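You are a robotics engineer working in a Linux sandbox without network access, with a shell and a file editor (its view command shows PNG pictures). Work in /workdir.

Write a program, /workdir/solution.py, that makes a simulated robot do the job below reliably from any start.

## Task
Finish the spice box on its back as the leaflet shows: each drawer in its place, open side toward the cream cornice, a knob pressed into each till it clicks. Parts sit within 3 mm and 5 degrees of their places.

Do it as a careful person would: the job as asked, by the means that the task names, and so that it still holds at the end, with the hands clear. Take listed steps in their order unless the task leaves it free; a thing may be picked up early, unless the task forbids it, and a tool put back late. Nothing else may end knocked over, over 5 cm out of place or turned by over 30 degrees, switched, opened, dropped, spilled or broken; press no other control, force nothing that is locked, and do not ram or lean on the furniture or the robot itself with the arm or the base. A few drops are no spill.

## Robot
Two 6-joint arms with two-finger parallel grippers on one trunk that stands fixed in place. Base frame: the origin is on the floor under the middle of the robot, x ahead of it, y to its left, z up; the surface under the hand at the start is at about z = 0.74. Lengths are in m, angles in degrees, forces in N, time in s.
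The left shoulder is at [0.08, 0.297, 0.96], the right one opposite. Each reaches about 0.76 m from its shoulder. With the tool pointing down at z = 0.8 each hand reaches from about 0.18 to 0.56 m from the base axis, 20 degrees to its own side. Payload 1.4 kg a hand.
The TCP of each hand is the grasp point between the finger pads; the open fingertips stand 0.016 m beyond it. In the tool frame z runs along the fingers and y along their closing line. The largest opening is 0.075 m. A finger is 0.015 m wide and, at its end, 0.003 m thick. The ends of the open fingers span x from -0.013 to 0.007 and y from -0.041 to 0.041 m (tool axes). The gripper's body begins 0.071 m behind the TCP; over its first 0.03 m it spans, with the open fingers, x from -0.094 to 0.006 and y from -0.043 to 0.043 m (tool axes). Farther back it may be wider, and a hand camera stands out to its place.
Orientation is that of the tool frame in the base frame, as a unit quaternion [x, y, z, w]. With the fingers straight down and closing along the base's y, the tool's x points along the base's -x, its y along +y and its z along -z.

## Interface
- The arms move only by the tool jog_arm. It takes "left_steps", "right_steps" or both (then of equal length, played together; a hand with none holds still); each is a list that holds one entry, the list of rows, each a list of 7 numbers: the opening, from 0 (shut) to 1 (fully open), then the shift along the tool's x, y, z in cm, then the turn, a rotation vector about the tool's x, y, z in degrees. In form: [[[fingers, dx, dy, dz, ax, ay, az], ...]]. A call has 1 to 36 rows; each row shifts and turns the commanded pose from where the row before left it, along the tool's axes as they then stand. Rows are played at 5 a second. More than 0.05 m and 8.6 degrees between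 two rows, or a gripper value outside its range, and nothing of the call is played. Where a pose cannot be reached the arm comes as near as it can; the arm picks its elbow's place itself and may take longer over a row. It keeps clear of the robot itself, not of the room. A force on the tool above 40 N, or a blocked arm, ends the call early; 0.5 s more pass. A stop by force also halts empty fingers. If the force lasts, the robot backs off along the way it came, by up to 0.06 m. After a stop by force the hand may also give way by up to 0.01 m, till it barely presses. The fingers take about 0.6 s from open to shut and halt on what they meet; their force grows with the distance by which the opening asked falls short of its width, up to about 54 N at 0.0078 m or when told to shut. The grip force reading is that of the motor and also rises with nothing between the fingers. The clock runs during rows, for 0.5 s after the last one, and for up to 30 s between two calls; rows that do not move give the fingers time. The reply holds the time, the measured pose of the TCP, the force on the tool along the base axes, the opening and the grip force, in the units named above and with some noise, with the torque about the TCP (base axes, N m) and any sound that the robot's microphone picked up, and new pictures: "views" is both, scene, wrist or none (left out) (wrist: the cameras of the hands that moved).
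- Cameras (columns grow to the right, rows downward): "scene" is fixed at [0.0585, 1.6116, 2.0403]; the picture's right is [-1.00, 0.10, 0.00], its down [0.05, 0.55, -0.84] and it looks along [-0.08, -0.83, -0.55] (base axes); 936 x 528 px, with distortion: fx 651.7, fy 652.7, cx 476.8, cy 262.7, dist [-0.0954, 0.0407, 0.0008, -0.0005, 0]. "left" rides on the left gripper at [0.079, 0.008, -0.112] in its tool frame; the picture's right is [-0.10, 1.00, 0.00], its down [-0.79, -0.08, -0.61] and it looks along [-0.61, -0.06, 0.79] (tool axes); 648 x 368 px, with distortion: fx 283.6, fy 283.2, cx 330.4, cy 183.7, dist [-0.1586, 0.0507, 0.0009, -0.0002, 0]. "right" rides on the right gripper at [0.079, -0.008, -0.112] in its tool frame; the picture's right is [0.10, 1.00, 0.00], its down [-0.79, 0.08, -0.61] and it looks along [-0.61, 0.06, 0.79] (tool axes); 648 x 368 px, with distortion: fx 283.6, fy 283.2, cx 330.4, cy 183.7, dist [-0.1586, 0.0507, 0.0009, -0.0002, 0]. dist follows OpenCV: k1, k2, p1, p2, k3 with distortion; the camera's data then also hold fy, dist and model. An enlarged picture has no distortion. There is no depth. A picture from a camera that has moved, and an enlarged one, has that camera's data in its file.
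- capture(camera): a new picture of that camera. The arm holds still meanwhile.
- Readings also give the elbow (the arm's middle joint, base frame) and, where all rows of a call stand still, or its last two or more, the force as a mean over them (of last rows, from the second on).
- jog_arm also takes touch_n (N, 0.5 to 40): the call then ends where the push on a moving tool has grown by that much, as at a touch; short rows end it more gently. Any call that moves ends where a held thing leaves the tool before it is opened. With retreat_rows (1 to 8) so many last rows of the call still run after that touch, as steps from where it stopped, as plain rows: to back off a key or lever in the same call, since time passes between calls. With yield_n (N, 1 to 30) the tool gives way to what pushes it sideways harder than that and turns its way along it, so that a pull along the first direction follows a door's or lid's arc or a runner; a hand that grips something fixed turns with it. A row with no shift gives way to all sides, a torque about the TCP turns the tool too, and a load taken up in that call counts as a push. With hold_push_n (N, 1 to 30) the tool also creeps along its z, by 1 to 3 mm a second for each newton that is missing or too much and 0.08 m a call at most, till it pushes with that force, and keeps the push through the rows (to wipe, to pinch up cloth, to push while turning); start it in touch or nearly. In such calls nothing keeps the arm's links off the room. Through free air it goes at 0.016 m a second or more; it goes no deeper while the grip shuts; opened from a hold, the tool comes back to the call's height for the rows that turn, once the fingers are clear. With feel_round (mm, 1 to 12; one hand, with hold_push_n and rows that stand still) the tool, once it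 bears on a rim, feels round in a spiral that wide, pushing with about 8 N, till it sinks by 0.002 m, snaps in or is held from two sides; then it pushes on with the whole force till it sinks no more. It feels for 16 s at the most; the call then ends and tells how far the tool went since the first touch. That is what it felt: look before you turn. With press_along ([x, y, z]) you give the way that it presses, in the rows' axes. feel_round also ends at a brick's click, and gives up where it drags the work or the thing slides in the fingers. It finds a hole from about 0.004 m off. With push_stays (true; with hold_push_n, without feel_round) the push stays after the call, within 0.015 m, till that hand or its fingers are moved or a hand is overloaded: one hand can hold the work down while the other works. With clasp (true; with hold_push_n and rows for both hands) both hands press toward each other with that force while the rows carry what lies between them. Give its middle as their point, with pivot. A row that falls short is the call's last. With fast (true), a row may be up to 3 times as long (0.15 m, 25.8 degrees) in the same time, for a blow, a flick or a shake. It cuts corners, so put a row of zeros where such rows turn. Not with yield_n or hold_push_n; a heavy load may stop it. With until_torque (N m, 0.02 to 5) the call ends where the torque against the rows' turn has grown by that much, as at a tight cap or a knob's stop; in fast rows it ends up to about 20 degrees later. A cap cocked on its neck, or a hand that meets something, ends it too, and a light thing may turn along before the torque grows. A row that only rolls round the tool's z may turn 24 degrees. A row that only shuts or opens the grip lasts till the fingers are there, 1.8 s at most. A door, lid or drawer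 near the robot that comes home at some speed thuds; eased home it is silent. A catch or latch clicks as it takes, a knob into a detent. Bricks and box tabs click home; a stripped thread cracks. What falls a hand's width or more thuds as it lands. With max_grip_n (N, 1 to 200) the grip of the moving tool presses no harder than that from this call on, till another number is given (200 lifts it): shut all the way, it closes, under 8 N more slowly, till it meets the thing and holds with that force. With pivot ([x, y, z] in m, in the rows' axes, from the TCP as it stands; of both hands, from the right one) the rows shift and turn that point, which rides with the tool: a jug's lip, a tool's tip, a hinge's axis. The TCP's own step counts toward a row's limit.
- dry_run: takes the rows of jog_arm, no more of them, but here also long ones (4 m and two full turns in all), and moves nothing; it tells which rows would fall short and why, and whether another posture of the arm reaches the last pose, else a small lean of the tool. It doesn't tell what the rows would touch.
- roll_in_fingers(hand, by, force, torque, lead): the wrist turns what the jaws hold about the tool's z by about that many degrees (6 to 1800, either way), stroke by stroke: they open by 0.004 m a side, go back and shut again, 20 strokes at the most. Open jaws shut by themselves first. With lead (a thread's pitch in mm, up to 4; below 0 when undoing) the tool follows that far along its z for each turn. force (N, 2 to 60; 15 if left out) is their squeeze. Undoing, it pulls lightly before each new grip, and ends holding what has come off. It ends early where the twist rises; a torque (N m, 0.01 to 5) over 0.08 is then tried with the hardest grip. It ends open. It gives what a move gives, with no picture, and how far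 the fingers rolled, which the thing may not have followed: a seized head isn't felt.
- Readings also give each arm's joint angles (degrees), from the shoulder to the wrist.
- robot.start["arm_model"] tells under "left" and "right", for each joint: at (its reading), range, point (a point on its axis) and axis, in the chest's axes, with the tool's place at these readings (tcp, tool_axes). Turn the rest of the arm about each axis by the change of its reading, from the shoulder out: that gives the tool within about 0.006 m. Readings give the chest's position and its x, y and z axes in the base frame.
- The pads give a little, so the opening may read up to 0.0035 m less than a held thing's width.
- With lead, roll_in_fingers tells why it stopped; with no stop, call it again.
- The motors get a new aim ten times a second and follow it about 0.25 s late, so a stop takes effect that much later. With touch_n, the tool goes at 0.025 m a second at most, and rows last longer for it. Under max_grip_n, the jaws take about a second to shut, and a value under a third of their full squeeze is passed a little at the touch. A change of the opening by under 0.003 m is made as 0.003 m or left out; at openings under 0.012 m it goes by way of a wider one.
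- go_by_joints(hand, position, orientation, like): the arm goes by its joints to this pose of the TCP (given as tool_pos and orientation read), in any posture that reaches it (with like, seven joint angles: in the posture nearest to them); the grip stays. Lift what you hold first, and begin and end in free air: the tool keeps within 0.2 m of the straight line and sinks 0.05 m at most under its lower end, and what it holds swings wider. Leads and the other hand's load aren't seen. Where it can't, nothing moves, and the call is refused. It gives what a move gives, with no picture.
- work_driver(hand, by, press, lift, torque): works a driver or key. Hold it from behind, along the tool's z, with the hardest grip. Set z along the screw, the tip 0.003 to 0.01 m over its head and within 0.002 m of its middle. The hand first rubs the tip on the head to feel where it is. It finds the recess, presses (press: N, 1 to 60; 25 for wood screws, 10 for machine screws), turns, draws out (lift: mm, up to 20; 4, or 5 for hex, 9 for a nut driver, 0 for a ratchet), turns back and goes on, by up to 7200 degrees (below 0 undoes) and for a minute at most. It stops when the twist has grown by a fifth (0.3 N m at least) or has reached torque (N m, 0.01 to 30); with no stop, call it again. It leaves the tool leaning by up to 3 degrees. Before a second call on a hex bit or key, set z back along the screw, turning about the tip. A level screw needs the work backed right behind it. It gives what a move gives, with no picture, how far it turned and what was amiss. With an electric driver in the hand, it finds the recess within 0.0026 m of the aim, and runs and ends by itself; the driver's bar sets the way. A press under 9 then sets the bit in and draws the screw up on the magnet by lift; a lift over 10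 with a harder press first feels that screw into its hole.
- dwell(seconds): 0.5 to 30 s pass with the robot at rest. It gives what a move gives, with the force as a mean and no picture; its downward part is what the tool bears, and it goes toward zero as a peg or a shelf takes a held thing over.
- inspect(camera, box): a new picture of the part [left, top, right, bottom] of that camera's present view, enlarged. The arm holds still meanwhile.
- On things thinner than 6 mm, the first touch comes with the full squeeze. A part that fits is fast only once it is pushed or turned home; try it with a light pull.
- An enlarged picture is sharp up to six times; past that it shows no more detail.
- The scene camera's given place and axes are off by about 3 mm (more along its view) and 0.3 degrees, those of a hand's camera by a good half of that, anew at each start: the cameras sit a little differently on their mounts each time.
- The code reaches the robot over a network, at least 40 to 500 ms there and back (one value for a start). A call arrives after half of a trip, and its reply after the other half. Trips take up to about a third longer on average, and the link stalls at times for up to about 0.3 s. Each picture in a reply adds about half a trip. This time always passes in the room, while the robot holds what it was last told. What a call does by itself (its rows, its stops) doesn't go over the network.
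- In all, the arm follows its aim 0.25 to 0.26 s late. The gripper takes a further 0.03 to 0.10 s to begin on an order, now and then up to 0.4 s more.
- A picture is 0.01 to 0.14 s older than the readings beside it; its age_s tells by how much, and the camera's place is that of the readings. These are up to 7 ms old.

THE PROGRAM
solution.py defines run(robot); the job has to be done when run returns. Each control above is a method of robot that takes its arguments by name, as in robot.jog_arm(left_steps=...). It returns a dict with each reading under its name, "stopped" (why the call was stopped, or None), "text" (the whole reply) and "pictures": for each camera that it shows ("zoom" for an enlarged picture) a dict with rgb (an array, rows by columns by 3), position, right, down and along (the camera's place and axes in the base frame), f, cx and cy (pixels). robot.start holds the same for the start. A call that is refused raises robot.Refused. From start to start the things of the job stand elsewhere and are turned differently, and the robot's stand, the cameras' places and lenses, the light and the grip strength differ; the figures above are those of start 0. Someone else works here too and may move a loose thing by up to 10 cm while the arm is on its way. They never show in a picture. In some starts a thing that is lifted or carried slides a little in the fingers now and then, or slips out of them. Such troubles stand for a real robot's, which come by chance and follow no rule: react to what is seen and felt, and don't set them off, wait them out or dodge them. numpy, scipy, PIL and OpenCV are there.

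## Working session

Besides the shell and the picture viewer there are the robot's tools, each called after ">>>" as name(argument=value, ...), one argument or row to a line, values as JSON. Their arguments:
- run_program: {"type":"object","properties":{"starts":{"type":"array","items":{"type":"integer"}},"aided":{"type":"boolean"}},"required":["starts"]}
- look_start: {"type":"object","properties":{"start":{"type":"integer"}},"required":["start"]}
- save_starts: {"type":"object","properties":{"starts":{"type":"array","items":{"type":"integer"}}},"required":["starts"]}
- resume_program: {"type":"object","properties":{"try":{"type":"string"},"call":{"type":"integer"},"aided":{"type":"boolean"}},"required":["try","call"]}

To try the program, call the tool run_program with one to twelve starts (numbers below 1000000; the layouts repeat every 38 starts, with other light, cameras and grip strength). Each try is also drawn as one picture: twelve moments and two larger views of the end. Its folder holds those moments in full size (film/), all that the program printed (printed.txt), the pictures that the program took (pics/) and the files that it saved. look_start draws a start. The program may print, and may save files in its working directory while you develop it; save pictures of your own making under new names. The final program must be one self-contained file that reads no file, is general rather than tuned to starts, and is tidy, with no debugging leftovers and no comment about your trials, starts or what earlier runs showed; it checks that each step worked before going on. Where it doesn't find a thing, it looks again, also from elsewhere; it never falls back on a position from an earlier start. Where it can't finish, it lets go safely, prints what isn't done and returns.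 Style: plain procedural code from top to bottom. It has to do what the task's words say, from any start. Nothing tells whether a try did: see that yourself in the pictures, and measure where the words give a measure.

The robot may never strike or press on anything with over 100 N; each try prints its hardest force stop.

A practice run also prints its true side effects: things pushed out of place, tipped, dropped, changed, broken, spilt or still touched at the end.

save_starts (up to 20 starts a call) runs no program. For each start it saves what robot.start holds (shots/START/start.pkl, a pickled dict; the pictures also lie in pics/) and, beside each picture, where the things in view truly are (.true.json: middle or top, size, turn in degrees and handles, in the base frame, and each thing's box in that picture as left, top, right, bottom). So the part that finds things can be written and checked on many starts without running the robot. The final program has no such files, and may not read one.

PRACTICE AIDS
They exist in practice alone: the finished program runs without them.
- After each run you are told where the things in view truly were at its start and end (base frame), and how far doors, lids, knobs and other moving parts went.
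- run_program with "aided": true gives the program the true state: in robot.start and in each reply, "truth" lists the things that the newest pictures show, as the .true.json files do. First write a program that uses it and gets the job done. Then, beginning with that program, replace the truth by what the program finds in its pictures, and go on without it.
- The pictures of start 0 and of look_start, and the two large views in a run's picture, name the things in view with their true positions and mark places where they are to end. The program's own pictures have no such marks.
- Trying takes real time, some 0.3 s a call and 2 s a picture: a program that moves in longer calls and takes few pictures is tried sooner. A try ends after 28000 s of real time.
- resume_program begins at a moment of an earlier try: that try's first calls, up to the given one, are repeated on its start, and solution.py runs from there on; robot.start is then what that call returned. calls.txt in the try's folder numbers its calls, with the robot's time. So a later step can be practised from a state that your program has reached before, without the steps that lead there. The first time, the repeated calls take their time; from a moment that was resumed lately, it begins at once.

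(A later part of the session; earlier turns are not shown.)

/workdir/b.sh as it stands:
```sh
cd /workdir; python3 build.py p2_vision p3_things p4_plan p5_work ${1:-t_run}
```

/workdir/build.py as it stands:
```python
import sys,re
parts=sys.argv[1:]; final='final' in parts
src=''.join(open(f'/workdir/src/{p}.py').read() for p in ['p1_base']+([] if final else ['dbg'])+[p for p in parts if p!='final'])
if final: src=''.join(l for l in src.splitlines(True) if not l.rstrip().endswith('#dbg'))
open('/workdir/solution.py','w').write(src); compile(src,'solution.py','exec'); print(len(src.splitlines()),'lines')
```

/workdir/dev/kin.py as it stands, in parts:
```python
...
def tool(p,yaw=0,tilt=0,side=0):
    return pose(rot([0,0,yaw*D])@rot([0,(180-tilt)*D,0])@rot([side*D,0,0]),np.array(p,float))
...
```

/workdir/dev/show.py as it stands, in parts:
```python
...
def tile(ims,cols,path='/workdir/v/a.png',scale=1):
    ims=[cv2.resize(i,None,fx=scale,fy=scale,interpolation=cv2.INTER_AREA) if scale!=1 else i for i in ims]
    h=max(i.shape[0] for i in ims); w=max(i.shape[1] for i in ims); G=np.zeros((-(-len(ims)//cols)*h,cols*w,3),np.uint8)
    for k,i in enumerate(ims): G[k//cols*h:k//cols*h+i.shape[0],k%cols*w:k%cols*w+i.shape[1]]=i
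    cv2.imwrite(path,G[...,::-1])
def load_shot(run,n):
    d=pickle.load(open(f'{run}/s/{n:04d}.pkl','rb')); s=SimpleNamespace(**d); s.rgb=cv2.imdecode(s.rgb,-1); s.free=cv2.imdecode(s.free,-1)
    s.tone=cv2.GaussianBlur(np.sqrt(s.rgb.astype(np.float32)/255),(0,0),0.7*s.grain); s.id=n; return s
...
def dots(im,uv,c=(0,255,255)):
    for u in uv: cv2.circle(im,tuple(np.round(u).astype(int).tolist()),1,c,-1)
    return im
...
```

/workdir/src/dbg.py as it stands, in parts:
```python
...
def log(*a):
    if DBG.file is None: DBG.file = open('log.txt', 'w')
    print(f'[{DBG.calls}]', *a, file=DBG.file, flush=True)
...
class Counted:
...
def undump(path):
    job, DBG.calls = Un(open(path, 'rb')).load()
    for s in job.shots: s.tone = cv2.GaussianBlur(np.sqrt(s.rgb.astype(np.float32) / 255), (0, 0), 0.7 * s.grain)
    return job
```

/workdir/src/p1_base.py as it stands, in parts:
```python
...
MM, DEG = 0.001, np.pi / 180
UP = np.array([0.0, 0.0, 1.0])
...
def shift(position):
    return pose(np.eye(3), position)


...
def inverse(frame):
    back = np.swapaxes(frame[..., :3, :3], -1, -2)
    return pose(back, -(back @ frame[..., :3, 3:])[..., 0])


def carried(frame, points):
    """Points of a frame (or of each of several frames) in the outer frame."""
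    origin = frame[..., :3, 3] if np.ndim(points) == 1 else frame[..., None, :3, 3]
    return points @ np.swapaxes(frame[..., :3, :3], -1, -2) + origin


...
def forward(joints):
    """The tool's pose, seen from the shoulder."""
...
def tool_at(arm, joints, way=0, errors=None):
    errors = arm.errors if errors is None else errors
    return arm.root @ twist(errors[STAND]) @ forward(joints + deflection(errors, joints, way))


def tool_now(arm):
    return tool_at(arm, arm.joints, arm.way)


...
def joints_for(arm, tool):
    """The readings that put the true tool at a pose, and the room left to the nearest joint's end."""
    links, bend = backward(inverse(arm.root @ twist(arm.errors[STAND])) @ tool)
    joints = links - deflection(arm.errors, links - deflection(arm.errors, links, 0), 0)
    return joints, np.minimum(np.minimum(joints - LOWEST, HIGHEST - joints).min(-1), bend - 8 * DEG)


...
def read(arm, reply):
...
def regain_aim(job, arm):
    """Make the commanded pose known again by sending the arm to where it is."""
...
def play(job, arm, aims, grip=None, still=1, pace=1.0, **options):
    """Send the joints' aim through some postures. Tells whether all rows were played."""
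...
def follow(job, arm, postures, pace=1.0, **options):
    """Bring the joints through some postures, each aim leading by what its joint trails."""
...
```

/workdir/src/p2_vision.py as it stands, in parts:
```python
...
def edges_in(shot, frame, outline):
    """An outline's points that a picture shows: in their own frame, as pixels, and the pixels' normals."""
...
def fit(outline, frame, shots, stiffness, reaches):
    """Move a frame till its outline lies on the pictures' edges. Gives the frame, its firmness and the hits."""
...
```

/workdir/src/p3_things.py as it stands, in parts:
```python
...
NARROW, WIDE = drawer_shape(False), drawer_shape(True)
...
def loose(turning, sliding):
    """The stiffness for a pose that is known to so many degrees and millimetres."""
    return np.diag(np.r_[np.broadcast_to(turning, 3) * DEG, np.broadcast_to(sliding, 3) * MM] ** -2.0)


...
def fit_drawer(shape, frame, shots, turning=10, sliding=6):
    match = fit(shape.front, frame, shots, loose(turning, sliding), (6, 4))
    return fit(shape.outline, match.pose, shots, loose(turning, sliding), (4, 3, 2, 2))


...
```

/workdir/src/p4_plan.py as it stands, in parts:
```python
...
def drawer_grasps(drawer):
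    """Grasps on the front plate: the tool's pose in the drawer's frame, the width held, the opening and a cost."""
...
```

View /workdir/v/a.png

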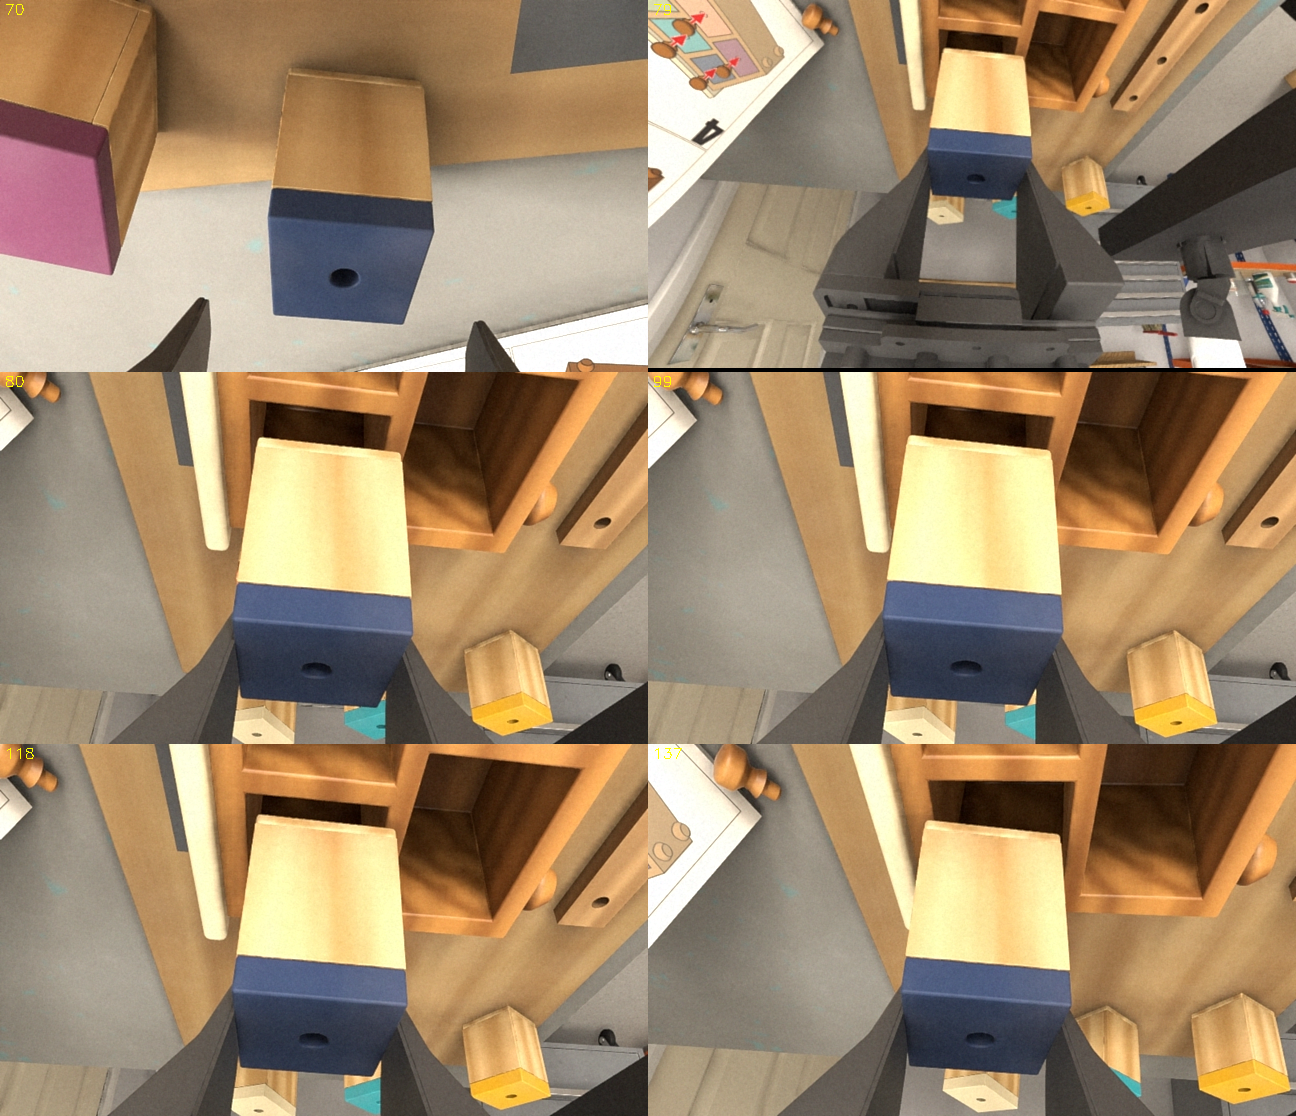

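```bash
cd /workdir/dev; cat > v2.py <<'E'
from show import *
run='../runs/009_start1'
job=undump(run+'/ready.pkl')
blue=job.drawers[0]
ims=[]
s=load_shot(run,70)
m=fit(NARROW.front,blue.pose,[s],loose(5,4),(12,8)); m=fit_drawer(NARROW,m.pose,[s],3,2)
def ov(s,frame,box,k=3):
    im=cv2.resize(s.rgb,None,fx=k,fy=k,interpolation=cv2.INTER_CUBIC)
    _,sp,_=edges_in(s,frame,NARROW.outline)
    dots(im,(sp+0.5)*k-0.5,(0,255,0))
    return im[box[1]*k:box[3]*k,box[0]*k:box[2]*k]
ims.append(ov(s,m.pose,(230,40,460,340)))
s2=load_shot(run,80)
# guess held
g=[g for g in drawer_grasps(blue)]
best=None
for gr in g:
    f=s2.tool@inverse(gr.pose)
    mm=fit(NARROW.front,f,[s2],loose(5,4),(12,8)); mm=fit_drawer(NARROW,mm.pose,[s2],3,2)
    if best is None or mm.share>best.share: best=mm
print(best.share,best.hits)
ims.append(ov(s2,best.pose,(210,40,440,340)))
tile(ims,2)
E
python3 v2.py
```

```text
0.6195652173913043 57
```

View /workdir/v/a.png

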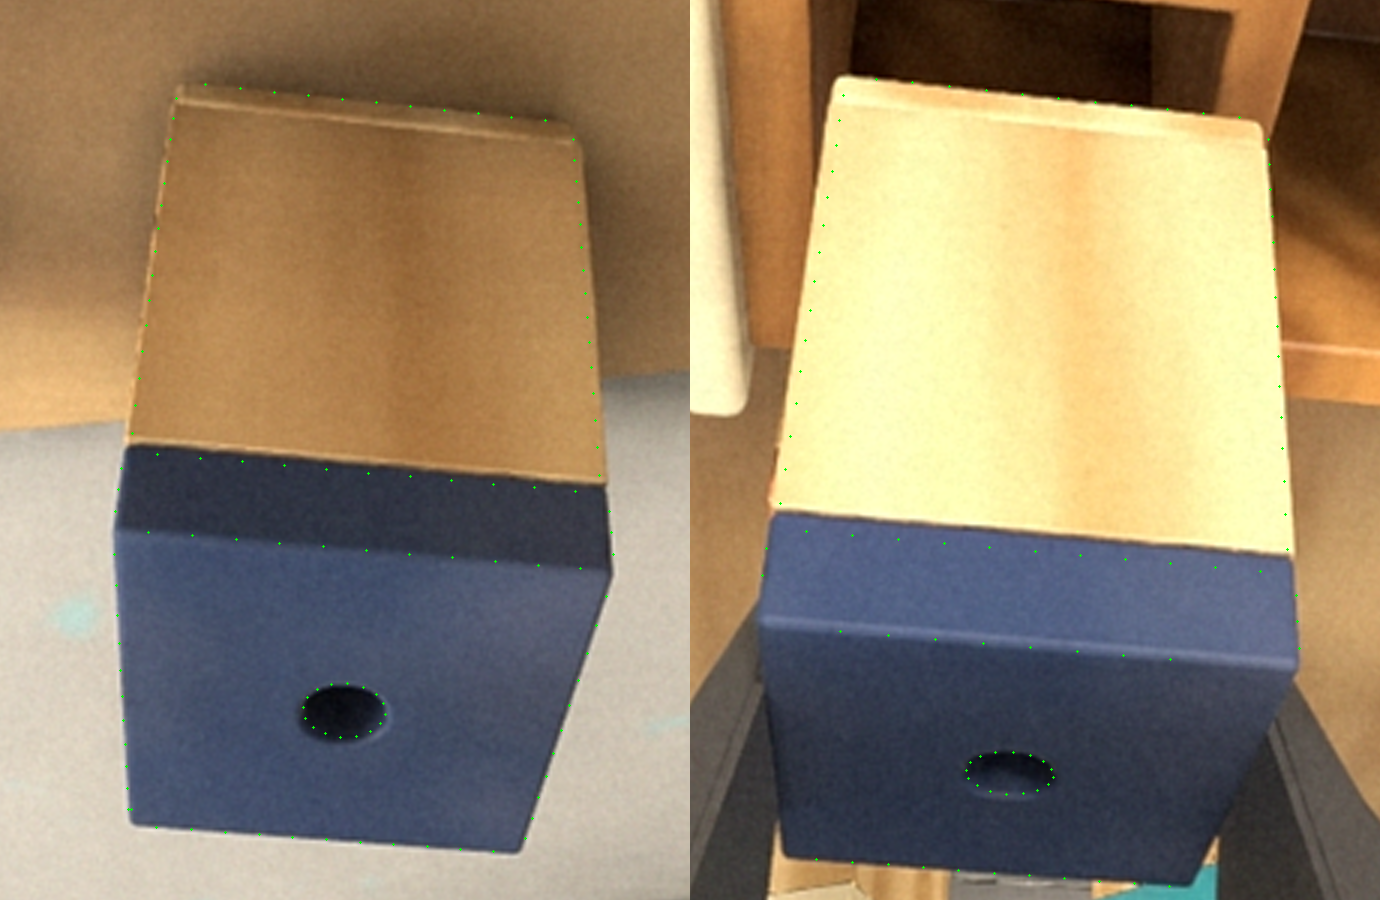

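```bash
cd /workdir; cat > src/t_ilc.py <<'E'


def run(robot):
    robot = Counted(robot)
    job = undump('/workdir/runs/009_start1/ready.pkl')
    job.robot = robot
    arm = job.arms[1]
    read(arm, robot.start)
    regain_aim(job, arm)
    arm.grip = 0
    base = joints_for(arm, shift(50 * MM * UP) @ tool_now(arm))[0]
    follow(job, arm, base, still=2)
    rng = np.random.default_rng(1)
    s = np.array([1, 1, 1, -1, 1, 1])
    for back, n, still in ((0.8, 1, 1), (0.8, 3, 1), (1.5, 1, 1), (1.5, 3, 1), (1.5, 6, 1), (2.5, 3, 1)):
        lead = np.where(s > 0, arm.trail[1], arm.trail[0])
        log('back', back, 'rows', n, 'lead', lead / DEG)
        for k in range(7):
            goal = base + rng.uniform(-0.4, 0.4, 6) * DEG
            away = goal - s * back * DEG + np.where(s > 0, arm.trail[0], arm.trail[1])
            play(job, arm, np.vstack([away, away, away, np.linspace(away, goal + lead, n + 1)[1:]]), still=still)
            log('   ', (goal + lead - arm.joints) / DEG, (carried(forward(arm.joints), np.array([0,0,0.07])) - carried(forward(goal), np.array([0,0,0.07]))) / MM)
            if k == 0: lead = goal + lead - arm.joints
    for k in range(3):
        robot.dwell(seconds=1)
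        j = arm.joints
        play(job, arm, arm.aim)
        log('creep', (arm.joints - j) / DEG)
E
bash b.sh t_ilc
```

```text
1612 lines
```

>>> resume_program(
  try="009_start1",
  call=78,
)

```text
start 1: the program ran to its end; ended at 307 s after 50 calls; force stops 0; side effects: spice blue is still touched; picture: runs/010_start1/film.png
truly, at the start (base frame, m): blue spice drawer middle [0.531, -0.234, 0.784], turned 167.0 degrees; teal spice drawer middle [0.362, 0.311, 0.784], turned 46.0 degrees; green spice drawer middle [0.314, -0.371, 0.784], turned 21.0 degrees; yellow spice drawer middle [0.259, 0.282, 0.784], turned -35.0 degrees; purple spice drawer middle [0.489, -0.326, 0.784], turned -114.0 degrees; orange spice drawer middle [0.453, 0.161, 0.784], turned 91.0 degrees; cream spice drawer middle [0.469, 0.349, 0.784], turned -62.0 degrees; wooden peg knob middle [0.349, 0.138, 0.758], turned 32.0 degrees; wooden peg knob middle [0.363, -0.226, 0.758], turned 53.0 degrees; wooden peg knob middle [0.222, -0.117, 0.758], turned 152.0 degrees; wooden peg knob middle [0.58, 0.081, 0.749], turned -117.0 degrees; wooden peg knob middle [0.237, -0.061, 0.758], turned -151.0 degrees; wooden peg knob middle [0.26, -0.257, 0.758], turned -178.0 degrees; wooden peg knob middle [0.426, -0.393, 0.758], turned 82.0 degrees; spice box middle [0.428, -0.028, 0.791], turned -90.0 degrees; spice box work board middle [0.385, -0.028, 0.75], turned -90.0 degrees
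truly, at the end (base frame, m): blue spice drawer middle [0.455, 0.064, 0.935], turned -90.0 degrees; teal spice drawer middle [0.362, 0.311, 0.784], turned 46.0 degrees; green spice drawer middle [0.314, -0.371, 0.784], turned 21.0 degrees; yellow spice drawer middle [0.259, 0.282, 0.784], turned -35.0 degrees; purple spice drawer middle [0.489, -0.326, 0.784], turned -114.0 degrees; orange spice drawer middle [0.453, 0.161, 0.784], turned 91.0 degrees; cream spice drawer middle [0.469, 0.349, 0.784], turned -62.0 degrees; wooden peg knob middle [0.349, 0.138, 0.758], turned 32.0 degrees; wooden peg knob middle [0.363, -0.226, 0.758], turned 53.0 degrees; wooden peg knob middle [0.222, -0.117, 0.758], turned 152.0 degrees; wooden peg knob middle [0.58, 0.081, 0.749], turned -117.0 degrees; wooden peg knob middle [0.237, -0.061, 0.758], turned -151.0 degrees; wooden peg knob middle [0.26, -0.257, 0.758], turned -178.0 degrees; wooden peg knob middle [0.426, -0.393, 0.758], turned 82.0 degrees; spice box middle [0.428, -0.028, 0.791], turned -90.0 degrees; spice box work board middle [0.385, -0.028, 0.75], turned -90.0 degrees
```

```bash
cd /workdir; cat runs/010_start1/log.txt
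```

```text
[70] back 0.8 rows 1 lead [ 0.5   1.27  0.9  -1.55  1.11  0.91]
[71]     [ 0.21  5.16 -7.69  7.03  1.05  0.75] [13.9  15.02  0.11]
[72]     [  0.61   3.84 -11.77  14.05   1.09   0.78] [ 19.31  10.45 -25.81]
[73]     [ 0.09  3.94 -7.63 12.44  0.96  0.6 ] [20.26 18.12 -5.82]
[74]     [  0.4    5.32 -12.29  14.9    0.94   0.72] [ 21.43  15.19 -14.02]
[75]     [  0.21   8.81 -19.92  18.21   1.04   0.73] [ 15.66  12.75 -18.01]
[76]     [  0.41   8.64 -19.66  18.66   0.87   0.82] [ 19.27  13.8  -17.59]
[77]     [  0.32   7.19 -13.62  15.79   0.96   0.76] [22.95 17.14 -2.68]
[77] back 0.8 rows 3 lead [ 0.5   1.27  0.9  -1.55  1.11  0.91]
[78]     [ 0.37  2.39 -3.18  3.73  0.99  0.98] [11.04 10.94 -5.29]
[79]     [ 0.39  5.16 -8.38 10.43  0.91  0.79] [16.36 13.27  5.08]
[80]     [ 0.12  4.7  -8.23 10.1   1.13  0.8 ] [13.75 13.3   1.32]
[81]     [ 0.25  5.29 -9.55 11.26  0.98  0.79] [15.91 14.34  1.5 ]
[82]     [ 0.23  3.13 -4.52 10.22  1.03  0.89] [23.24 19.98  5.75]
[83]     [ 0.3   1.47 -3.99  6.96  0.9   0.72] [ 9.43  9.1  -9.33]
[84]     [  0.19   5.33 -10.08  10.63   1.02   0.86] [11.61 11.43 -1.66]
[84] back 1.5 rows 1 lead [ 0.5   1.27  0.9  -1.55  1.11  0.91]
[85]     [ 0.09  2.77 -3.73  4.26  1.1   0.61] [10.19 13.44 -4.04]
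[86]     [  0.06   4.54 -12.    12.25   0.98   0.63] [ 11.8   10.43 -17.67]
[87]     [  0.03   6.76 -10.79  12.71   1.09   0.74] [19.59 16.06  8.67]
[88]     [ 0.33  5.43 -9.39 10.74  0.89  0.93] [15.49 10.46  1.84]
[89]     [  0.09   5.02 -10.22  11.     0.95   0.59] [12.3  10.67 -5.49]
[90]     [  0.2    5.82 -10.61  11.64   1.03   1.  ] [15.81 11.52  0.22]
[91]     [ 0.3   5.81 -9.89 11.46  0.97  0.95] [17.56 11.9   3.34]
[91] back 1.5 rows 3 lead [ 0.5   1.27  0.9  -1.55  1.11  0.91]
[92]     [ 0.15  2.82 -4.25  3.81  1.15  0.94] [ 7.92 10.27 -6.6 ]
[93]     [  0.22   6.36 -11.57  11.89   1.04   0.6 ] [16.98 13.59  2.8 ]
[94]     [ 0.19  6.73 -9.96 10.81  1.19  0.63] [17.55 13.42 13.5 ]
[95]     [ 0.29  6.37 -9.97 11.01  1.02  0.72] [18.3  13.69 10.3 ]
[96]     [  0.19   5.83 -10.55  11.73   0.88   0.62] [18.06 15.62  3.43]
[97]     [ 0.12  4.09 -7.28 10.66  1.11  0.6 ] [21.14 17.41  2.9 ]
[98]     [ 0.16  4.54 -8.36 11.03  1.09  0.56] [20.25 16.58  1.86]
[98] back 1.5 rows 6 lead [ 0.5   1.27  0.9  -1.55  1.11  0.91]
[99]     [ 0.19 -1.03 -0.76  0.22  1.03  0.82] [ -2.05   2.41 -26.36]
[100]     [ 0.37  1.47 -5.32  5.91  0.98  0.61] [14.73 10.03  5.22]
[101]     [ 0.44  3.58 -5.3   6.41  0.8   0.75] [18.39 13.03 24.84]
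[102]     [ 0.36  2.33 -6.39  5.87  0.93  0.72] [12.14  8.43  7.27]
[103]     [ 0.21  2.23 -4.43  4.98  0.93  0.74] [12.74 10.54 15.45]
[104]     [ 0.23 -0.4  -1.18  2.99  1.08  0.61] [11.18  8.31  5.79]
[105]     [ 0.32  1.83 -6.46  5.58  0.83  0.71] [9.84 7.54 2.39]
[105] back 2.5 rows 3 lead [ 0.5   1.27  0.9  -1.55  1.11  0.91]
[106]     [ 0.24  1.31 -3.04  1.71  0.89  0.89] [  0.69   4.69 -15.54]
[107]     [ 0.33  4.22 -6.53  8.1   0.94  0.91] [20.61 14.95 14.87]
[108]     [  0.1    3.06 -11.11   8.81   1.13   0.7 ] [  8.79   7.56 -17.91]
[109]     [  0.21   6.59 -10.66   9.59   1.1    0.74] [17.17 12.96 16.97]
[110]     [ 0.    2.23 -2.68  5.85  0.98  0.55] [17.1  16.5  13.35]
[111]     [ 0.16  2.52 -7.13  6.99  1.12  0.8 ] [12.33  9.61 -4.66]
[112]     [ 0.1   2.08 -4.26  6.81  1.09  0.61] [18.09 15.15  5.31]
[114] creep [ 0.05  0.42 -1.63  0.48 -0.03  0.01]
[116] creep [ 0.01 -1.16  2.33 -1.3   0.    0.04]
[118] creep [ 0.01 -1.16  2.33 -1.3   0.    0.04]
```

```bash
cd /workdir/dev; cat > v3.py <<'E'
from show import *
run='../runs/009_start1'
for n in (70,79,99,118,137):
    s=load_shot(run,n); print(n,s.joints/DEG, s.tool[:3,3]/MM)
E
python3 v3.py; tail -5 ../runs/010_start1/calls.txt; cat ../runs/010_start1/printed.txt | head; ls ../runs/010_start1
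```

```text
70 [ 8.84 39.67 81.28 39.97 -6.87 20.04] [ 108.28 -203.97   27.17]
79 [ 38.85  56.64  36.37  74.32  21.02 -48.95] [24.57 79.1  85.78]
99 [ 38.56  55.56  39.04  71.54  20.48 -48.09] [27.62 79.67 83.07]
118 [ 38.46  56.57  38.98  71.63  21.57 -48.18] [25.57 80.52 74.8 ]
137 [ 39.86  48.94  53.58  57.46  16.8  -39.09] [27.81 87.34 76.49]
124 300.6 s jog_arm
125 302.4 s dwell
126 303.6 s jog_arm
127 305.3 s dwell
128 306.5 s jog_arm
calls.txt
film
film.png
log.txt
printed.txt
solution.py
```

```bash
cd /workdir; python3 - <<'E'
import pickle
s=pickle.load(open('shots/1/start.pkl','rb'))
print({k:v for k,v in s.items() if k not in('pictures','arm_model','text','truth')})
E
sed -i 's/base = joints_for.*/base = np.array([38, 40, 62, 60, 18, -40]) * DEG/' src/t_ilc.py
sed -i "s/log('   ', (goal + lead - arm.joints) \/ DEG, /log('   ', (goal + lead - arm.joints) \/ DEG, arm.dials - arm.joints \/ DEG, /" src/t_ilc.py
cd dev; python3 - <<'E'
from show import *
job=undump('../runs/009_start1/ready.pkl'); a=job.arms[1]
print(tool_at(a,np.array([38, 40, 62, 60, 18, -40]) * DEG))
E
cd ..; bash b.sh t_ilc
```

```text
{'stopped': None, 'time': 0.0, 'left_tool_pos': [0.307, 0.1308, 0.9964], 'left_orientation': [0.005, 1.0, -0.017, 0.007], 'left_ft_force': [0.3, 0.1, 0.5], 'left_moment': [0.01, -0.01, 0.01], 'left_gripper_width': 0.075, 'left_gripper_force': 0.0, 'left_joint angles': [29.6, 12.9, 0.0, 86.4, 79.2, 88.8, 29.0], 'left_elbow': [0.1279, 0.261, 1.217], 'right_tool_pos': [0.3087, -0.1293, 0.9927], 'right_orientation': [-0.009, 1.0, 0.002, 0.006], 'right_ft_force': [-0.1, -0.6, 0.0], 'right_moment': [-0.03, -0.01, -0.01], 'right_gripper_width': 0.075, 'right_gripper_force': 0.1, 'right_joint angles': [30.4, 14.1, 0.0, 85.7, 79.5, 90.2, 29.5], 'right_elbow': [0.1331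, -0.2571, 1.2159], 'chest position': [0.0002, 0.0001, 0.96], 'chest axes': [[1.0, 0.0004, 0.0], [-0.0004, 1.0, 0.0], [0.0, 0.0, 1.0]]}
[[-0.13 -0.99  0.09  0.01]
 [-0.89  0.16  0.43  0.05]
 [-0.44 -0.02 -0.9   0.11]
 [ 0.    0.    0.    1.  ]]
1612 lines
```

>>> resume_program(
  try="009_start1",
  call=78,
)

```text
start 1: the program ran to its end; ended at 305 s after 50 calls; force stops 0; side effects: spice blue is still touched; picture: runs/011_start1/film.png
truly, at the start (base frame, m): blue spice drawer middle [0.531, -0.234, 0.784], turned 167.0 degrees; teal spice drawer middle [0.362, 0.311, 0.784], turned 46.0 degrees; green spice drawer middle [0.314, -0.371, 0.784], turned 21.0 degrees; yellow spice drawer middle [0.259, 0.282, 0.784], turned -35.0 degrees; purple spice drawer middle [0.489, -0.326, 0.784], turned -114.0 degrees; orange spice drawer middle [0.453, 0.161, 0.784], turned 91.0 degrees; cream spice drawer middle [0.469, 0.349, 0.784], turned -62.0 degrees; wooden peg knob middle [0.349, 0.138, 0.758], turned 32.0 degrees; wooden peg knob middle [0.363, -0.226, 0.758], turned 53.0 degrees; wooden peg knob middle [0.222, -0.117, 0.758], turned 152.0 degrees; wooden peg knob middle [0.58, 0.081, 0.749], turned -117.0 degrees; wooden peg knob middle [0.237, -0.061, 0.758], turned -151.0 degrees; wooden peg knob middle [0.26, -0.257, 0.758], turned -178.0 degrees; wooden peg knob middle [0.426, -0.393, 0.758], turned 82.0 degrees; spice box middle [0.428, -0.028, 0.791], turned -90.0 degrees; spice box work board middle [0.385, -0.028, 0.75], turned -90.0 degrees
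truly, at the end (base frame, m): blue spice drawer middle [0.429, 0.029, 0.898], turned -99.0 degrees; teal spice drawer middle [0.362, 0.311, 0.784], turned 46.0 degrees; green spice drawer middle [0.314, -0.371, 0.784], turned 21.0 degrees; yellow spice drawer middle [0.259, 0.282, 0.784], turned -35.0 degrees; purple spice drawer middle [0.489, -0.326, 0.784], turned -114.0 degrees; orange spice drawer middle [0.453, 0.161, 0.784], turned 91.0 degrees; cream spice drawer middle [0.469, 0.349, 0.784], turned -62.0 degrees; wooden peg knob middle [0.349, 0.138, 0.758], turned 32.0 degrees; wooden peg knob middle [0.363, -0.226, 0.758], turned 53.0 degrees; wooden peg knob middle [0.222, -0.117, 0.758], turned 152.0 degrees; wooden peg knob middle [0.58, 0.081, 0.749], turned -117.0 degrees; wooden peg knob middle [0.237, -0.061, 0.758], turned -151.0 degrees; wooden peg knob middle [0.26, -0.257, 0.758], turned -178.0 degrees; wooden peg knob middle [0.426, -0.393, 0.758], turned 82.0 degrees; spice box middle [0.428, -0.028, 0.791], turned -90.0 degrees; spice box work board middle [0.385, -0.028, 0.75], turned -90.0 degrees
```

```bash
cd /workdir; cat runs/011_start1/log.txt
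```

```text
[70] back 0.8 rows 1 lead [ 0.5   1.27  0.9  -1.39  1.11  0.83]
[71]     [ 0.2   1.5  -0.23 -0.74  1.    0.81] [  0.09  -0.02  -0.05  -0.01 -90.16   0.14] [-3.76  1.01 -3.41]
[72]     [ 0.45  1.24  0.15 -1.41  1.06  0.89] [ -0.01   0.11  -0.16   0.12 -89.95  -0.05] [ 0.18 -2.99 -0.92]
[73]     [ 0.13  0.98  0.86 -1.54  1.17  0.66] [  0.07  -0.06  -0.05   0.04 -90.04  -0.07] [0.36 0.29 0.57]
[74]     [ 0.28  1.17 -0.04 -1.21  1.24  0.69] [  0.02  -0.05  -0.01   0.01 -89.95  -0.  ] [-0.61 -2.47 -2.49]
[75]     [ 0.13  1.9  -0.3  -1.05  1.07  0.79] [ -0.04   0.02  -0.    -0.03 -89.96   0.  ] [-1.29 -0.6   2.63]
[76]     [ 0.16  1.29 -0.12 -1.04  1.17  0.66] [  0.05  -0.     0.01   0.08 -90.02   0.01] [-0.96 -1.05 -1.61]
[77]     [ 0.24  1.27  1.12 -1.97  1.01  0.42] [  0.01   0.04  -0.01   0.03 -89.91  -0.17] [ 0.03 -0.2   4.12]
[77] back 0.8 rows 3 lead [ 0.5   1.27  0.9  -1.39  1.11  0.83]
[78]     [ 0.48  0.84  1.24 -1.94  0.9   1.09] [  0.    -0.03   0.06  -0.06 -90.02   0.06] [-1.98 -0.37 -2.15]
[79]     [ 0.35  0.98  0.75 -1.67  0.92  1.05] [ -0.05  -0.12   0.07  -0.06 -90.04   0.02] [-1.46  0.26 -1.2 ]
[80]     [ 0.31  0.84  0.52 -1.33  0.97  0.89] [  0.08   0.03  -0.     0.02 -90.14   0.03] [-1.36  0.6  -3.37]
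[81]     [ 0.36  0.86  0.87 -1.61  0.89  0.97] [  0.06   0.01  -0.09   0.06 -90.08   0.06] [-0.96  0.77 -1.52]
[82]     [ 0.32  1.02  1.56 -1.95  1.    0.83] [ -0.02  -0.04   0.18  -0.08 -89.93  -0.05] [0.64 1.9  3.12]
[83]     [ 0.27  0.95  1.12 -1.97  0.88  1.22] [ -0.02   0.07  -0.09   0.05 -90.06   0.09] [-1.67  0.98  0.26]
[84]     [ 0.23  1.35  0.37 -1.28  1.06  0.81] [ -0.01  -0.    -0.09   0.06 -89.95   0.05] [-1.43  1.03  0.13]
[84] back 1.5 rows 1 lead [ 0.5   1.27  0.9  -1.39  1.11  0.83]
[85]     [ 0.22  0.97  0.91 -1.53  0.94  0.78] [ -0.05  -0.05   0.05   0.04 -90.07  -0.  ] [-3.12  1.62 -2.49]
[86]     [ 0.15  1.21  0.35 -1.08  0.98  0.53] [ -0.02  -0.     0.03   0.04 -89.97   0.02] [-0.55  0.27 -0.55]
[87]     [ 0.14  1.38  0.33 -1.47  0.89  0.8 ] [  0.03  -0.09   0.11  -0.03 -90.07   0.07] [-2.25 -0.56  0.39]
[88]     [ 0.3   1.15  0.92 -1.55  1.05  0.91] [ -0.02   0.08  -0.24   0.1  -90.02   0.08] [ 1.07 -0.71  1.5 ]
[89]     [ 0.21  1.56  0.08 -1.15  1.01  0.87] [ -0.01   0.1   -0.13   0.11 -90.04  -0.02] [-0.89 -0.96  0.82]
[90]     [ 0.41  1.61  0.4  -1.57  0.78  0.86] [  0.03  -0.07   0.09  -0.08 -90.     0.02] [-0.74 -1.85  2.62]
[91]     [ 0.19  1.2   0.99 -2.03  1.1   1.02] [  0.    -0.14   0.2   -0.09 -90.     0.05] [-1.03 -1.48  1.7 ]
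[91] back 1.5 rows 3 lead [ 0.5   1.27  0.9  -1.39  1.11  0.83]
[92]     [ 0.26  1.62  0.14 -1.36  1.04  0.93] [ -0.03  -0.01  -0.08   0.08 -89.93   0.04] [-4.05 -0.16 -1.13]
[93]     [ 0.26  1.    1.11 -1.77  1.23  0.93] [  0.02  -0.04  -0.07   0.08 -89.98  -0.04] [ 1.86  0.54 -0.57]
[94]     [ 0.41  1.42  0.6  -1.7   0.8   1.14] [ -0.11  -0.1    0.2   -0.04 -89.91  -0.09] [ 0.54 -0.1   0.66]
[95]     [ 0.23  1.45  0.42 -1.32  1.27  0.65] [ -0.04  -0.09   0.14  -0.08 -89.88   0.  ] [ 1.29  0.34 -0.02]
[96]     [ 0.22  1.02  1.37 -1.85  1.07  0.72] [ -0.02  -0.11   0.09  -0.07 -89.96  -0.09] [1.78 1.88 1.13]
[97]     [ 0.09  1.69  0.65 -1.56  1.22  0.76] [ -0.03  -0.04   0.02   0.02 -90.03  -0.05] [0.57 1.56 3.05]
[98]     [ 0.33  0.95  1.15 -1.78  0.86  1.07] [ -0.04  -0.02  -0.01   0.03 -89.99  -0.02] [ 1.45  1.25 -0.46]
[98] back 1.5 rows 6 lead [ 0.5   1.27  0.9  -1.39  1.11  0.83]
[99]     [ 0.38  1.62  0.36 -1.36  0.95  0.89] [  0.01   0.06  -0.05   0.04 -89.98  -0.04] [-2.8   0.05  0.15]
[100]     [ 0.41  0.67  1.71 -2.12  1.02  0.95] [  0.03  -0.05   0.04   0.04 -90.11   0.03] [ 1.54  0.38 -1.53]
[101]     [ 0.39  1.06  0.71 -1.84  1.15  0.92] [  0.02  -0.01   0.09  -0.   -90.01   0.09] [-0.61 -1.73 -3.43]
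[102]     [ 0.36  0.95  1.58 -2.14  1.02  0.94] [ -0.01  -0.08   0.04  -0.07 -90.07   0.04] [0.96 0.51 0.1 ]
[103]     [ 0.25  1.33  0.84 -1.54  1.31  0.71] [ -0.02   0.    -0.13   0.17 -89.93  -0.06] [ 0.93  0.43 -0.21]
[104]     [ 0.32  1.38  0.76 -1.57  1.04  0.72] [ -0.06   0.09  -0.15   0.18 -89.94  -0.05] [ 0.19  0.46 -0.11]
[105]     [ 0.44  1.04  1.04 -1.6   1.06  0.8 ] [ -0.03  -0.07  -0.     0.03 -89.92  -0.09] [ 1.62  0.08 -1.52]
[105] back 2.5 rows 3 lead [ 0.5   1.27  0.9  -1.39  1.11  0.83]
[106]     [ 0.17  1.36  0.36 -1.38  1.18  0.77] [  0.01   0.02  -0.08  -0.01 -90.05   0.06] [-3.92  0.29 -2.22]
[107]     [ 0.2   1.66 -0.33 -1.09  1.33  0.84] [  0.     0.05  -0.02   0.04 -89.98  -0.09] [-0.55 -1.56 -0.99]
[108]     [ 0.21  0.82  1.09 -1.69  1.23  0.82] [  0.02   0.05  -0.08   0.12 -89.98   0.04] [ 1.4   0.4  -0.89]
[109]     [ 0.39  1.11  0.25 -1.35  1.04  0.99] [ -0.02   0.01   0.04   0.   -90.01  -0.05] [ 0.48 -1.48 -2.56]
[110]     [ 0.19  1.28  0.35 -1.63  1.06  0.87] [ -0.04  -0.01   0.06  -0.02 -90.08   0.08] [-1.28 -0.66 -0.83]
[111]     [ 0.33  0.65  1.54 -2.61  1.08  1.03] [ -0.04  -0.1    0.21  -0.21 -89.91   0.05] [-0.42 -1.7  -0.83]
[112]     [ 0.35  0.26  2.2  -2.58  0.84  1.24] [ -0.05  -0.08   0.15  -0.11 -89.93   0.04] [ 1.61  0.67 -0.23]
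[114] creep [-0.02 -0.04  0.13 -0.35  0.23  0.15]
[116] creep [ 0.06  0.07  0.03 -0.   -0.13  0.02]
[118] creep [ 0.03 -0.06  0.19 -0.14 -0.01  0.03]
```

```bash
cd /workdir; cat > src/t_ilc.py <<'E'


def run(robot):
    robot = Counted(robot)
    job = undump('/workdir/runs/009_start1/ready.pkl')
    job.robot = robot
    arm = job.arms[1]
    read(arm, robot.start)
    regain_aim(job, arm)
    arm.grip = 0
    base = np.array([38, 36, 64, 62, 18, -40]) * DEG
    follow(job, arm, base, still=2)
    s = np.array([1, 1, 1, -1, 1, 1])
    tip = np.array([0, 0, 0.0])
    lead = np.array([0.3, 1.2, 0.7, -1.6, 1.05, 0.85]) * DEG
    def show(goal):
        log('   ', (arm.aim - arm.joints) / DEG, (carried(forward(arm.joints), tip) - carried(forward(goal), tip)) / MM, arm.force)
    for back, n, still in ((1.5, 3, 1), (1.5, 3, 15), (1.5, 20, 1)):
        log('back', back, 'rows', n, 'still', still)
        for k in range(9):
            goal = base
            away = goal - s * back * DEG + np.where(s > 0, arm.trail[0], arm.trail[1])
            play(job, arm, np.vstack([away, away, away, np.linspace(away, goal + lead, n + 1)[1:]]), still=still)
            show(goal)
    log('same aim')
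    for k in range(10):
        play(job, arm, arm.aim, still=0); show(base)
    log('dwell')
    for k in range(4):
        read(arm, robot.dwell(seconds=2)); show(base)
    log('small steps')
    for k in range(16):
        play(job, arm, arm.aim + s * 0.05 * DEG, still=0); show(base + s * 0.05 * DEG * (k + 1))
E
bash b.sh t_ilc
```

```text
1617 lines
```

>>> resume_program(
  try="009_start1",
  call=78,
)

```text
start 1: the program ran to its end; ended at 354 s after 59 calls; force stops 0; side effects: spice blue is still touched; spice blue does not stay where it was left; picture: runs/012_start1/film.png
truly, at the start (base frame, m): blue spice drawer middle [0.531, -0.234, 0.784], turned 167.0 degrees; teal spice drawer middle [0.362, 0.311, 0.784], turned 46.0 degrees; green spice drawer middle [0.314, -0.371, 0.784], turned 21.0 degrees; yellow spice drawer middle [0.259, 0.282, 0.784], turned -35.0 degrees; purple spice drawer middle [0.489, -0.326, 0.784], turned -114.0 degrees; orange spice drawer middle [0.453, 0.161, 0.784], turned 91.0 degrees; cream spice drawer middle [0.469, 0.349, 0.784], turned -62.0 degrees; wooden peg knob middle [0.349, 0.138, 0.758], turned 32.0 degrees; wooden peg knob middle [0.363, -0.226, 0.758], turned 53.0 degrees; wooden peg knob middle [0.222, -0.117, 0.758], turned 152.0 degrees; wooden peg knob middle [0.58, 0.081, 0.749], turned -117.0 degrees; wooden peg knob middle [0.237, -0.061, 0.758], turned -151.0 degrees; wooden peg knob middle [0.26, -0.257, 0.758], turned -178.0 degrees; wooden peg knob middle [0.426, -0.393, 0.758], turned 82.0 degrees; spice box middle [0.428, -0.028, 0.791], turned -90.0 degrees; spice box work board middle [0.385, -0.028, 0.75], turned -90.0 degrees
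truly, at the end (base frame, m): blue spice drawer middle [0.402, 0.023, 0.916], turned -100.0 degrees; teal spice drawer middle [0.362, 0.311, 0.784], turned 46.0 degrees; green spice drawer middle [0.314, -0.371, 0.784], turned 21.0 degrees; yellow spice drawer middle [0.259, 0.282, 0.784], turned -35.0 degrees; purple spice drawer middle [0.489, -0.326, 0.784], turned -114.0 degrees; orange spice drawer middle [0.453, 0.161, 0.784], turned 91.0 degrees; cream spice drawer middle [0.469, 0.349, 0.784], turned -62.0 degrees; wooden peg knob middle [0.349, 0.138, 0.758], turned 32.0 degrees; wooden peg knob middle [0.363, -0.226, 0.758], turned 53.0 degrees; wooden peg knob middle [0.222, -0.117, 0.758], turned 152.0 degrees; wooden peg knob middle [0.58, 0.081, 0.749], turned -117.0 degrees; wooden peg knob middle [0.237, -0.061, 0.758], turned -151.0 degrees; wooden peg knob middle [0.26, -0.257, 0.758], turned -178.0 degrees; wooden peg knob middle [0.426, -0.393, 0.758], turned 82.0 degrees; spice box middle [0.428, -0.028, 0.791], turned -90.0 degrees; spice box work board middle [0.385, -0.028, 0.75], turned -90.0 degrees
```

```bash
cd /workdir; cat runs/012_start1/log.txt
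```

```text
[70] back 1.5 rows 3 still 1
[71]     [ 0.22  1.54  0.04 -1.02  1.06  0.62] [-0.67  0.46 -0.28] [-0.2 -1.   1.8]
[72]     [ 0.51  1.7   0.3  -1.29  0.97  0.87] [ 0.83 -1.24  2.12] [ 0.2 -0.7  2. ]
[73]     [ 0.06  1.22  0.63 -1.38  1.11  0.58] [-0.87  1.76 -0.08] [0.7 0.2 1.8]
[74]     [ 0.37  1.35  0.89 -1.7   0.93  0.59] [0.23 0.06 2.12] [0.8 0.3 0.7]
[75]     [ 0.34  1.2   1.04 -1.7   1.05  0.58] [0.73 0.36 1.72] [ 0.4 -1.1  1.4]
[76]     [ 0.35  1.62  0.33 -1.4   0.91  0.65] [-0.57 -0.34  1.62] [0.3 0.3 2.1]
[77]     [ 0.29  1.29  0.45 -1.43  1.06  0.66] [-0.37 -0.14 -0.48] [-0.1 -0.8  1.1]
[78]     [ 0.42  1.2   1.23 -1.82  1.    0.81] [1.43 0.06 2.62] [ 0.5 -0.6  1.8]
[79]     [ 0.16  1.78  0.07 -1.27  1.19  0.58] [-1.47 -0.04  1.52] [ 0.1 -0.2  1.4]
[79] back 1.5 rows 3 still 15
[80]     [ 0.22  1.47  0.09 -1.5   0.94  0.78] [-2.17 -0.44 -0.88] [-1.1 -1.5  1.3]
[81]     [ 0.26  1.52  0.32 -1.26  0.97  0.48] [-0.67  0.46  0.82] [ 0.9 -0.2  1.4]
[82]     [ 0.24  1.57  0.5  -1.4   1.06  0.63] [-0.37  0.46  2.02] [0.4 0.3 1.4]
[83]     [ 0.25  1.44  0.33 -1.66  0.99  0.48] [-1.97 -0.54 -0.08] [-1.1 -0.6 -0.5]
[84]     [ 0.24  2.09 -0.65 -0.76  1.06  0.63] [-1.77 -0.64  0.62] [ 0.9 -0.6  2. ]
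[85]     [ 0.2   1.39  0.64 -1.35  1.18  0.61] [0.23 0.86 1.32] [ 0.3 -1.3  1.3]
[86]     [ 0.08  1.66  0.06 -1.    1.22  0.49] [-1.07  1.06  0.72] [1.8 0.4 0.5]
[87]     [ 0.17  1.7   0.24 -1.24  1.08  0.55] [-1.07  0.66  1.82] [1.7 0.6 2. ]
[88]     [ 0.33  1.39 -0.29 -1.03  0.97  0.55] [-1.37 -0.84 -3.08] [-1.8 -2.3 -0.6]
[88] back 1.5 rows 20 still 1
[89]     [ 0.28  1.7   0.23 -1.5   1.15  0.72] [-1.07 -0.94  1.52] [ 0.5 -0.4  0.5]
[90]     [ 0.17  2.32 -0.25 -1.24  1.33  0.41] [-2.07 -1.04  4.02] [ 0.6 -0.9  1.8]
[91]     [ 0.12  2.87 -1.27 -0.64  1.35  0.35] [-3.47 -1.64  3.52] [ 0.9 -0.7  1.4]
[92]     [ 0.04  2.98 -1.13 -0.97  1.49  0.3 ] [-4.37 -1.94  4.72] [ 1.2 -0.7  1.3]
[93]     [ 0.01  2.71 -0.91 -1.02  1.52  0.13] [-4.07 -1.44  3.82] [-0.3 -1.8  0.5]
[94]     [-0.09  3.4  -1.54 -0.69  1.54  0.04] [-5.47 -1.44  6.12] [-0.1  0.4  1.5]
[95]     [-0.16  3.71 -1.39 -1.14  1.8  -0.06] [-6.37 -2.44  8.82] [ 0.9 -1.8  1.8]
[96]     [-0.19  4.12 -2.41 -0.42  1.68  0.03] [-7.47 -2.54  7.32] [ 0.  -1.3  2.3]
[97]     [-0.34  4.29 -2.5  -0.46  1.73 -0.11] [-8.67 -2.04  8.12] [ 0.2 -0.8  0.6]
[97] same aim
[98]     [-0.32  4.16 -2.3  -0.64  1.6  -0.09] [-8.77 -1.94  8.02] [-0.3 -0.4  1.6]
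[99]     [-0.32  4.18 -2.39 -0.58  1.61 -0.1 ] [-8.87 -1.94  7.82] [-0.3 -0.5  1.3]
[100]     [-0.33  4.21 -2.45 -0.54  1.61 -0.11] [-8.97 -1.94  7.72] [-0.8 -0.3  0.9]
[101]     [-0.37  4.14 -2.38 -0.54  1.62 -0.15] [-8.97 -1.54  7.62] [-0.7 -0.9  1.6]
[102]     [-0.38  4.19 -2.49 -0.44  1.63 -0.24] [-9.07 -1.54  7.42] [ 0.4 -0.3  0.6]
[103]     [-0.39  4.16 -2.46 -0.46  1.63 -0.16] [-9.07 -1.44  7.32] [ 0.3 -0.9  0.7]
[104]     [-0.4   4.05 -2.29 -0.63  1.63 -0.15] [-9.17 -1.44  7.22] [ 0.8 -0.5  1.4]
[105]     [-0.41  4.13 -2.47 -0.54  1.63 -0.17] [-9.47 -1.54  7.02] [-0.4 -0.8  1.8]
[106]     [-0.41  4.13 -2.5  -0.51  1.63 -0.17] [-9.47 -1.54  6.92] [ 0.  -0.2  1.7]
[107]     [-0.43  4.14 -2.56 -0.46  1.64 -0.19] [-9.57 -1.44  6.72] [ 0.3 -0.9  1.7]
[107] dwell
[108]     [-0.43  4.02 -2.43 -0.57  1.64 -0.17] [-9.57 -1.44  6.32] [-0.2 -1.   1.1]
[109]     [-0.46  4.05 -2.58 -0.45  1.65 -0.2 ] [-9.77 -1.34  5.92] [ 0.2 -0.7  1.3]
[110]     [-0.44  3.95 -2.47 -0.58  1.53 -0.18] [-9.97 -1.24  5.62] [0.1 0.3 1.2]
[111]     [-0.46  4.   -2.64 -0.45  1.53 -0.2 ] [-10.17  -1.24   5.22] [ 0.5 -0.7  0.3]
[111] small steps
[112]     [-0.42  4.03 -2.59 -0.48  1.58 -0.16] [-9.77 -1.57  5.71] [0.3 0.4 1.4]
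[113]     [-0.38  4.13 -2.64 -0.48  1.64 -0.12] [-9.57 -1.99  6.2 ] [-0.4 -0.6  0.9]
[114]     [-0.36  4.17 -2.61 -0.37  1.7  -0.12] [-8.87 -1.92  6.69] [1.5 0.1 2. ]
[115]     [-0.31  4.13 -2.53 -0.36  1.75 -0.06] [-8.17 -2.15  6.78] [-0.5  0.7  0.2]
[116]     [-0.28  4.2  -2.78 -0.25  1.8  -0.01] [-8.27 -2.77  6.16] [0.5 0.4 2.5]
[117]     [-0.24  4.28 -2.81 -0.24  1.86  0.03] [-7.97 -3.2   6.55] [ 1.1 -0.5  1.4]
[118]     [-0.16  4.16 -2.55 -0.47  1.76  0.26] [-7.56 -3.42  6.84] [ 0.9 -0.4  1.7]
[119]     [-0.13  4.33 -2.72 -0.26  1.48  0.12] [-7.86 -2.84  7.53] [ 0.6 -0.4  1.3]
[120]     [-0.11  4.41 -2.77 -0.24  1.54  0.15] [-7.65 -3.16  7.92] [-0.9  0.2  1.6]
[121]     [-0.12  4.49 -2.82 -0.09  1.61  0.12] [-7.24 -2.98  8.41] [ 0.9 -0.3  1.3]
[122]     [-0.09  4.55 -2.83 -0.08  1.67  0.15] [-6.93 -3.3   8.8 ] [ 0.  -0.6  2.3]
[123]     [-0.06  4.17 -2.61 -0.32  1.63  0.16] [-7.02 -3.52  6.78] [ 0.6 -0.6  1. ]
[124]     [-0.02  4.24 -2.65 -0.31  1.68  0.2 ] [-6.71 -3.94  7.17] [-0.1  0.1 -0.2]
[125]     [ 0.    4.19 -2.44 -0.53  1.74  0.24] [-6.5  -4.25  7.66] [ 0.3 -0.8  1.6]
[126]     [-0.12  4.42 -2.91 -0.19  1.84  0.12] [-7.38 -3.97  7.25] [-0.1  0.6  1.4]
[127]     [-0.08  4.46 -2.89 -0.17  1.92 -0.01] [-6.97 -4.28  7.63] [0.6 0.  1.7]
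```

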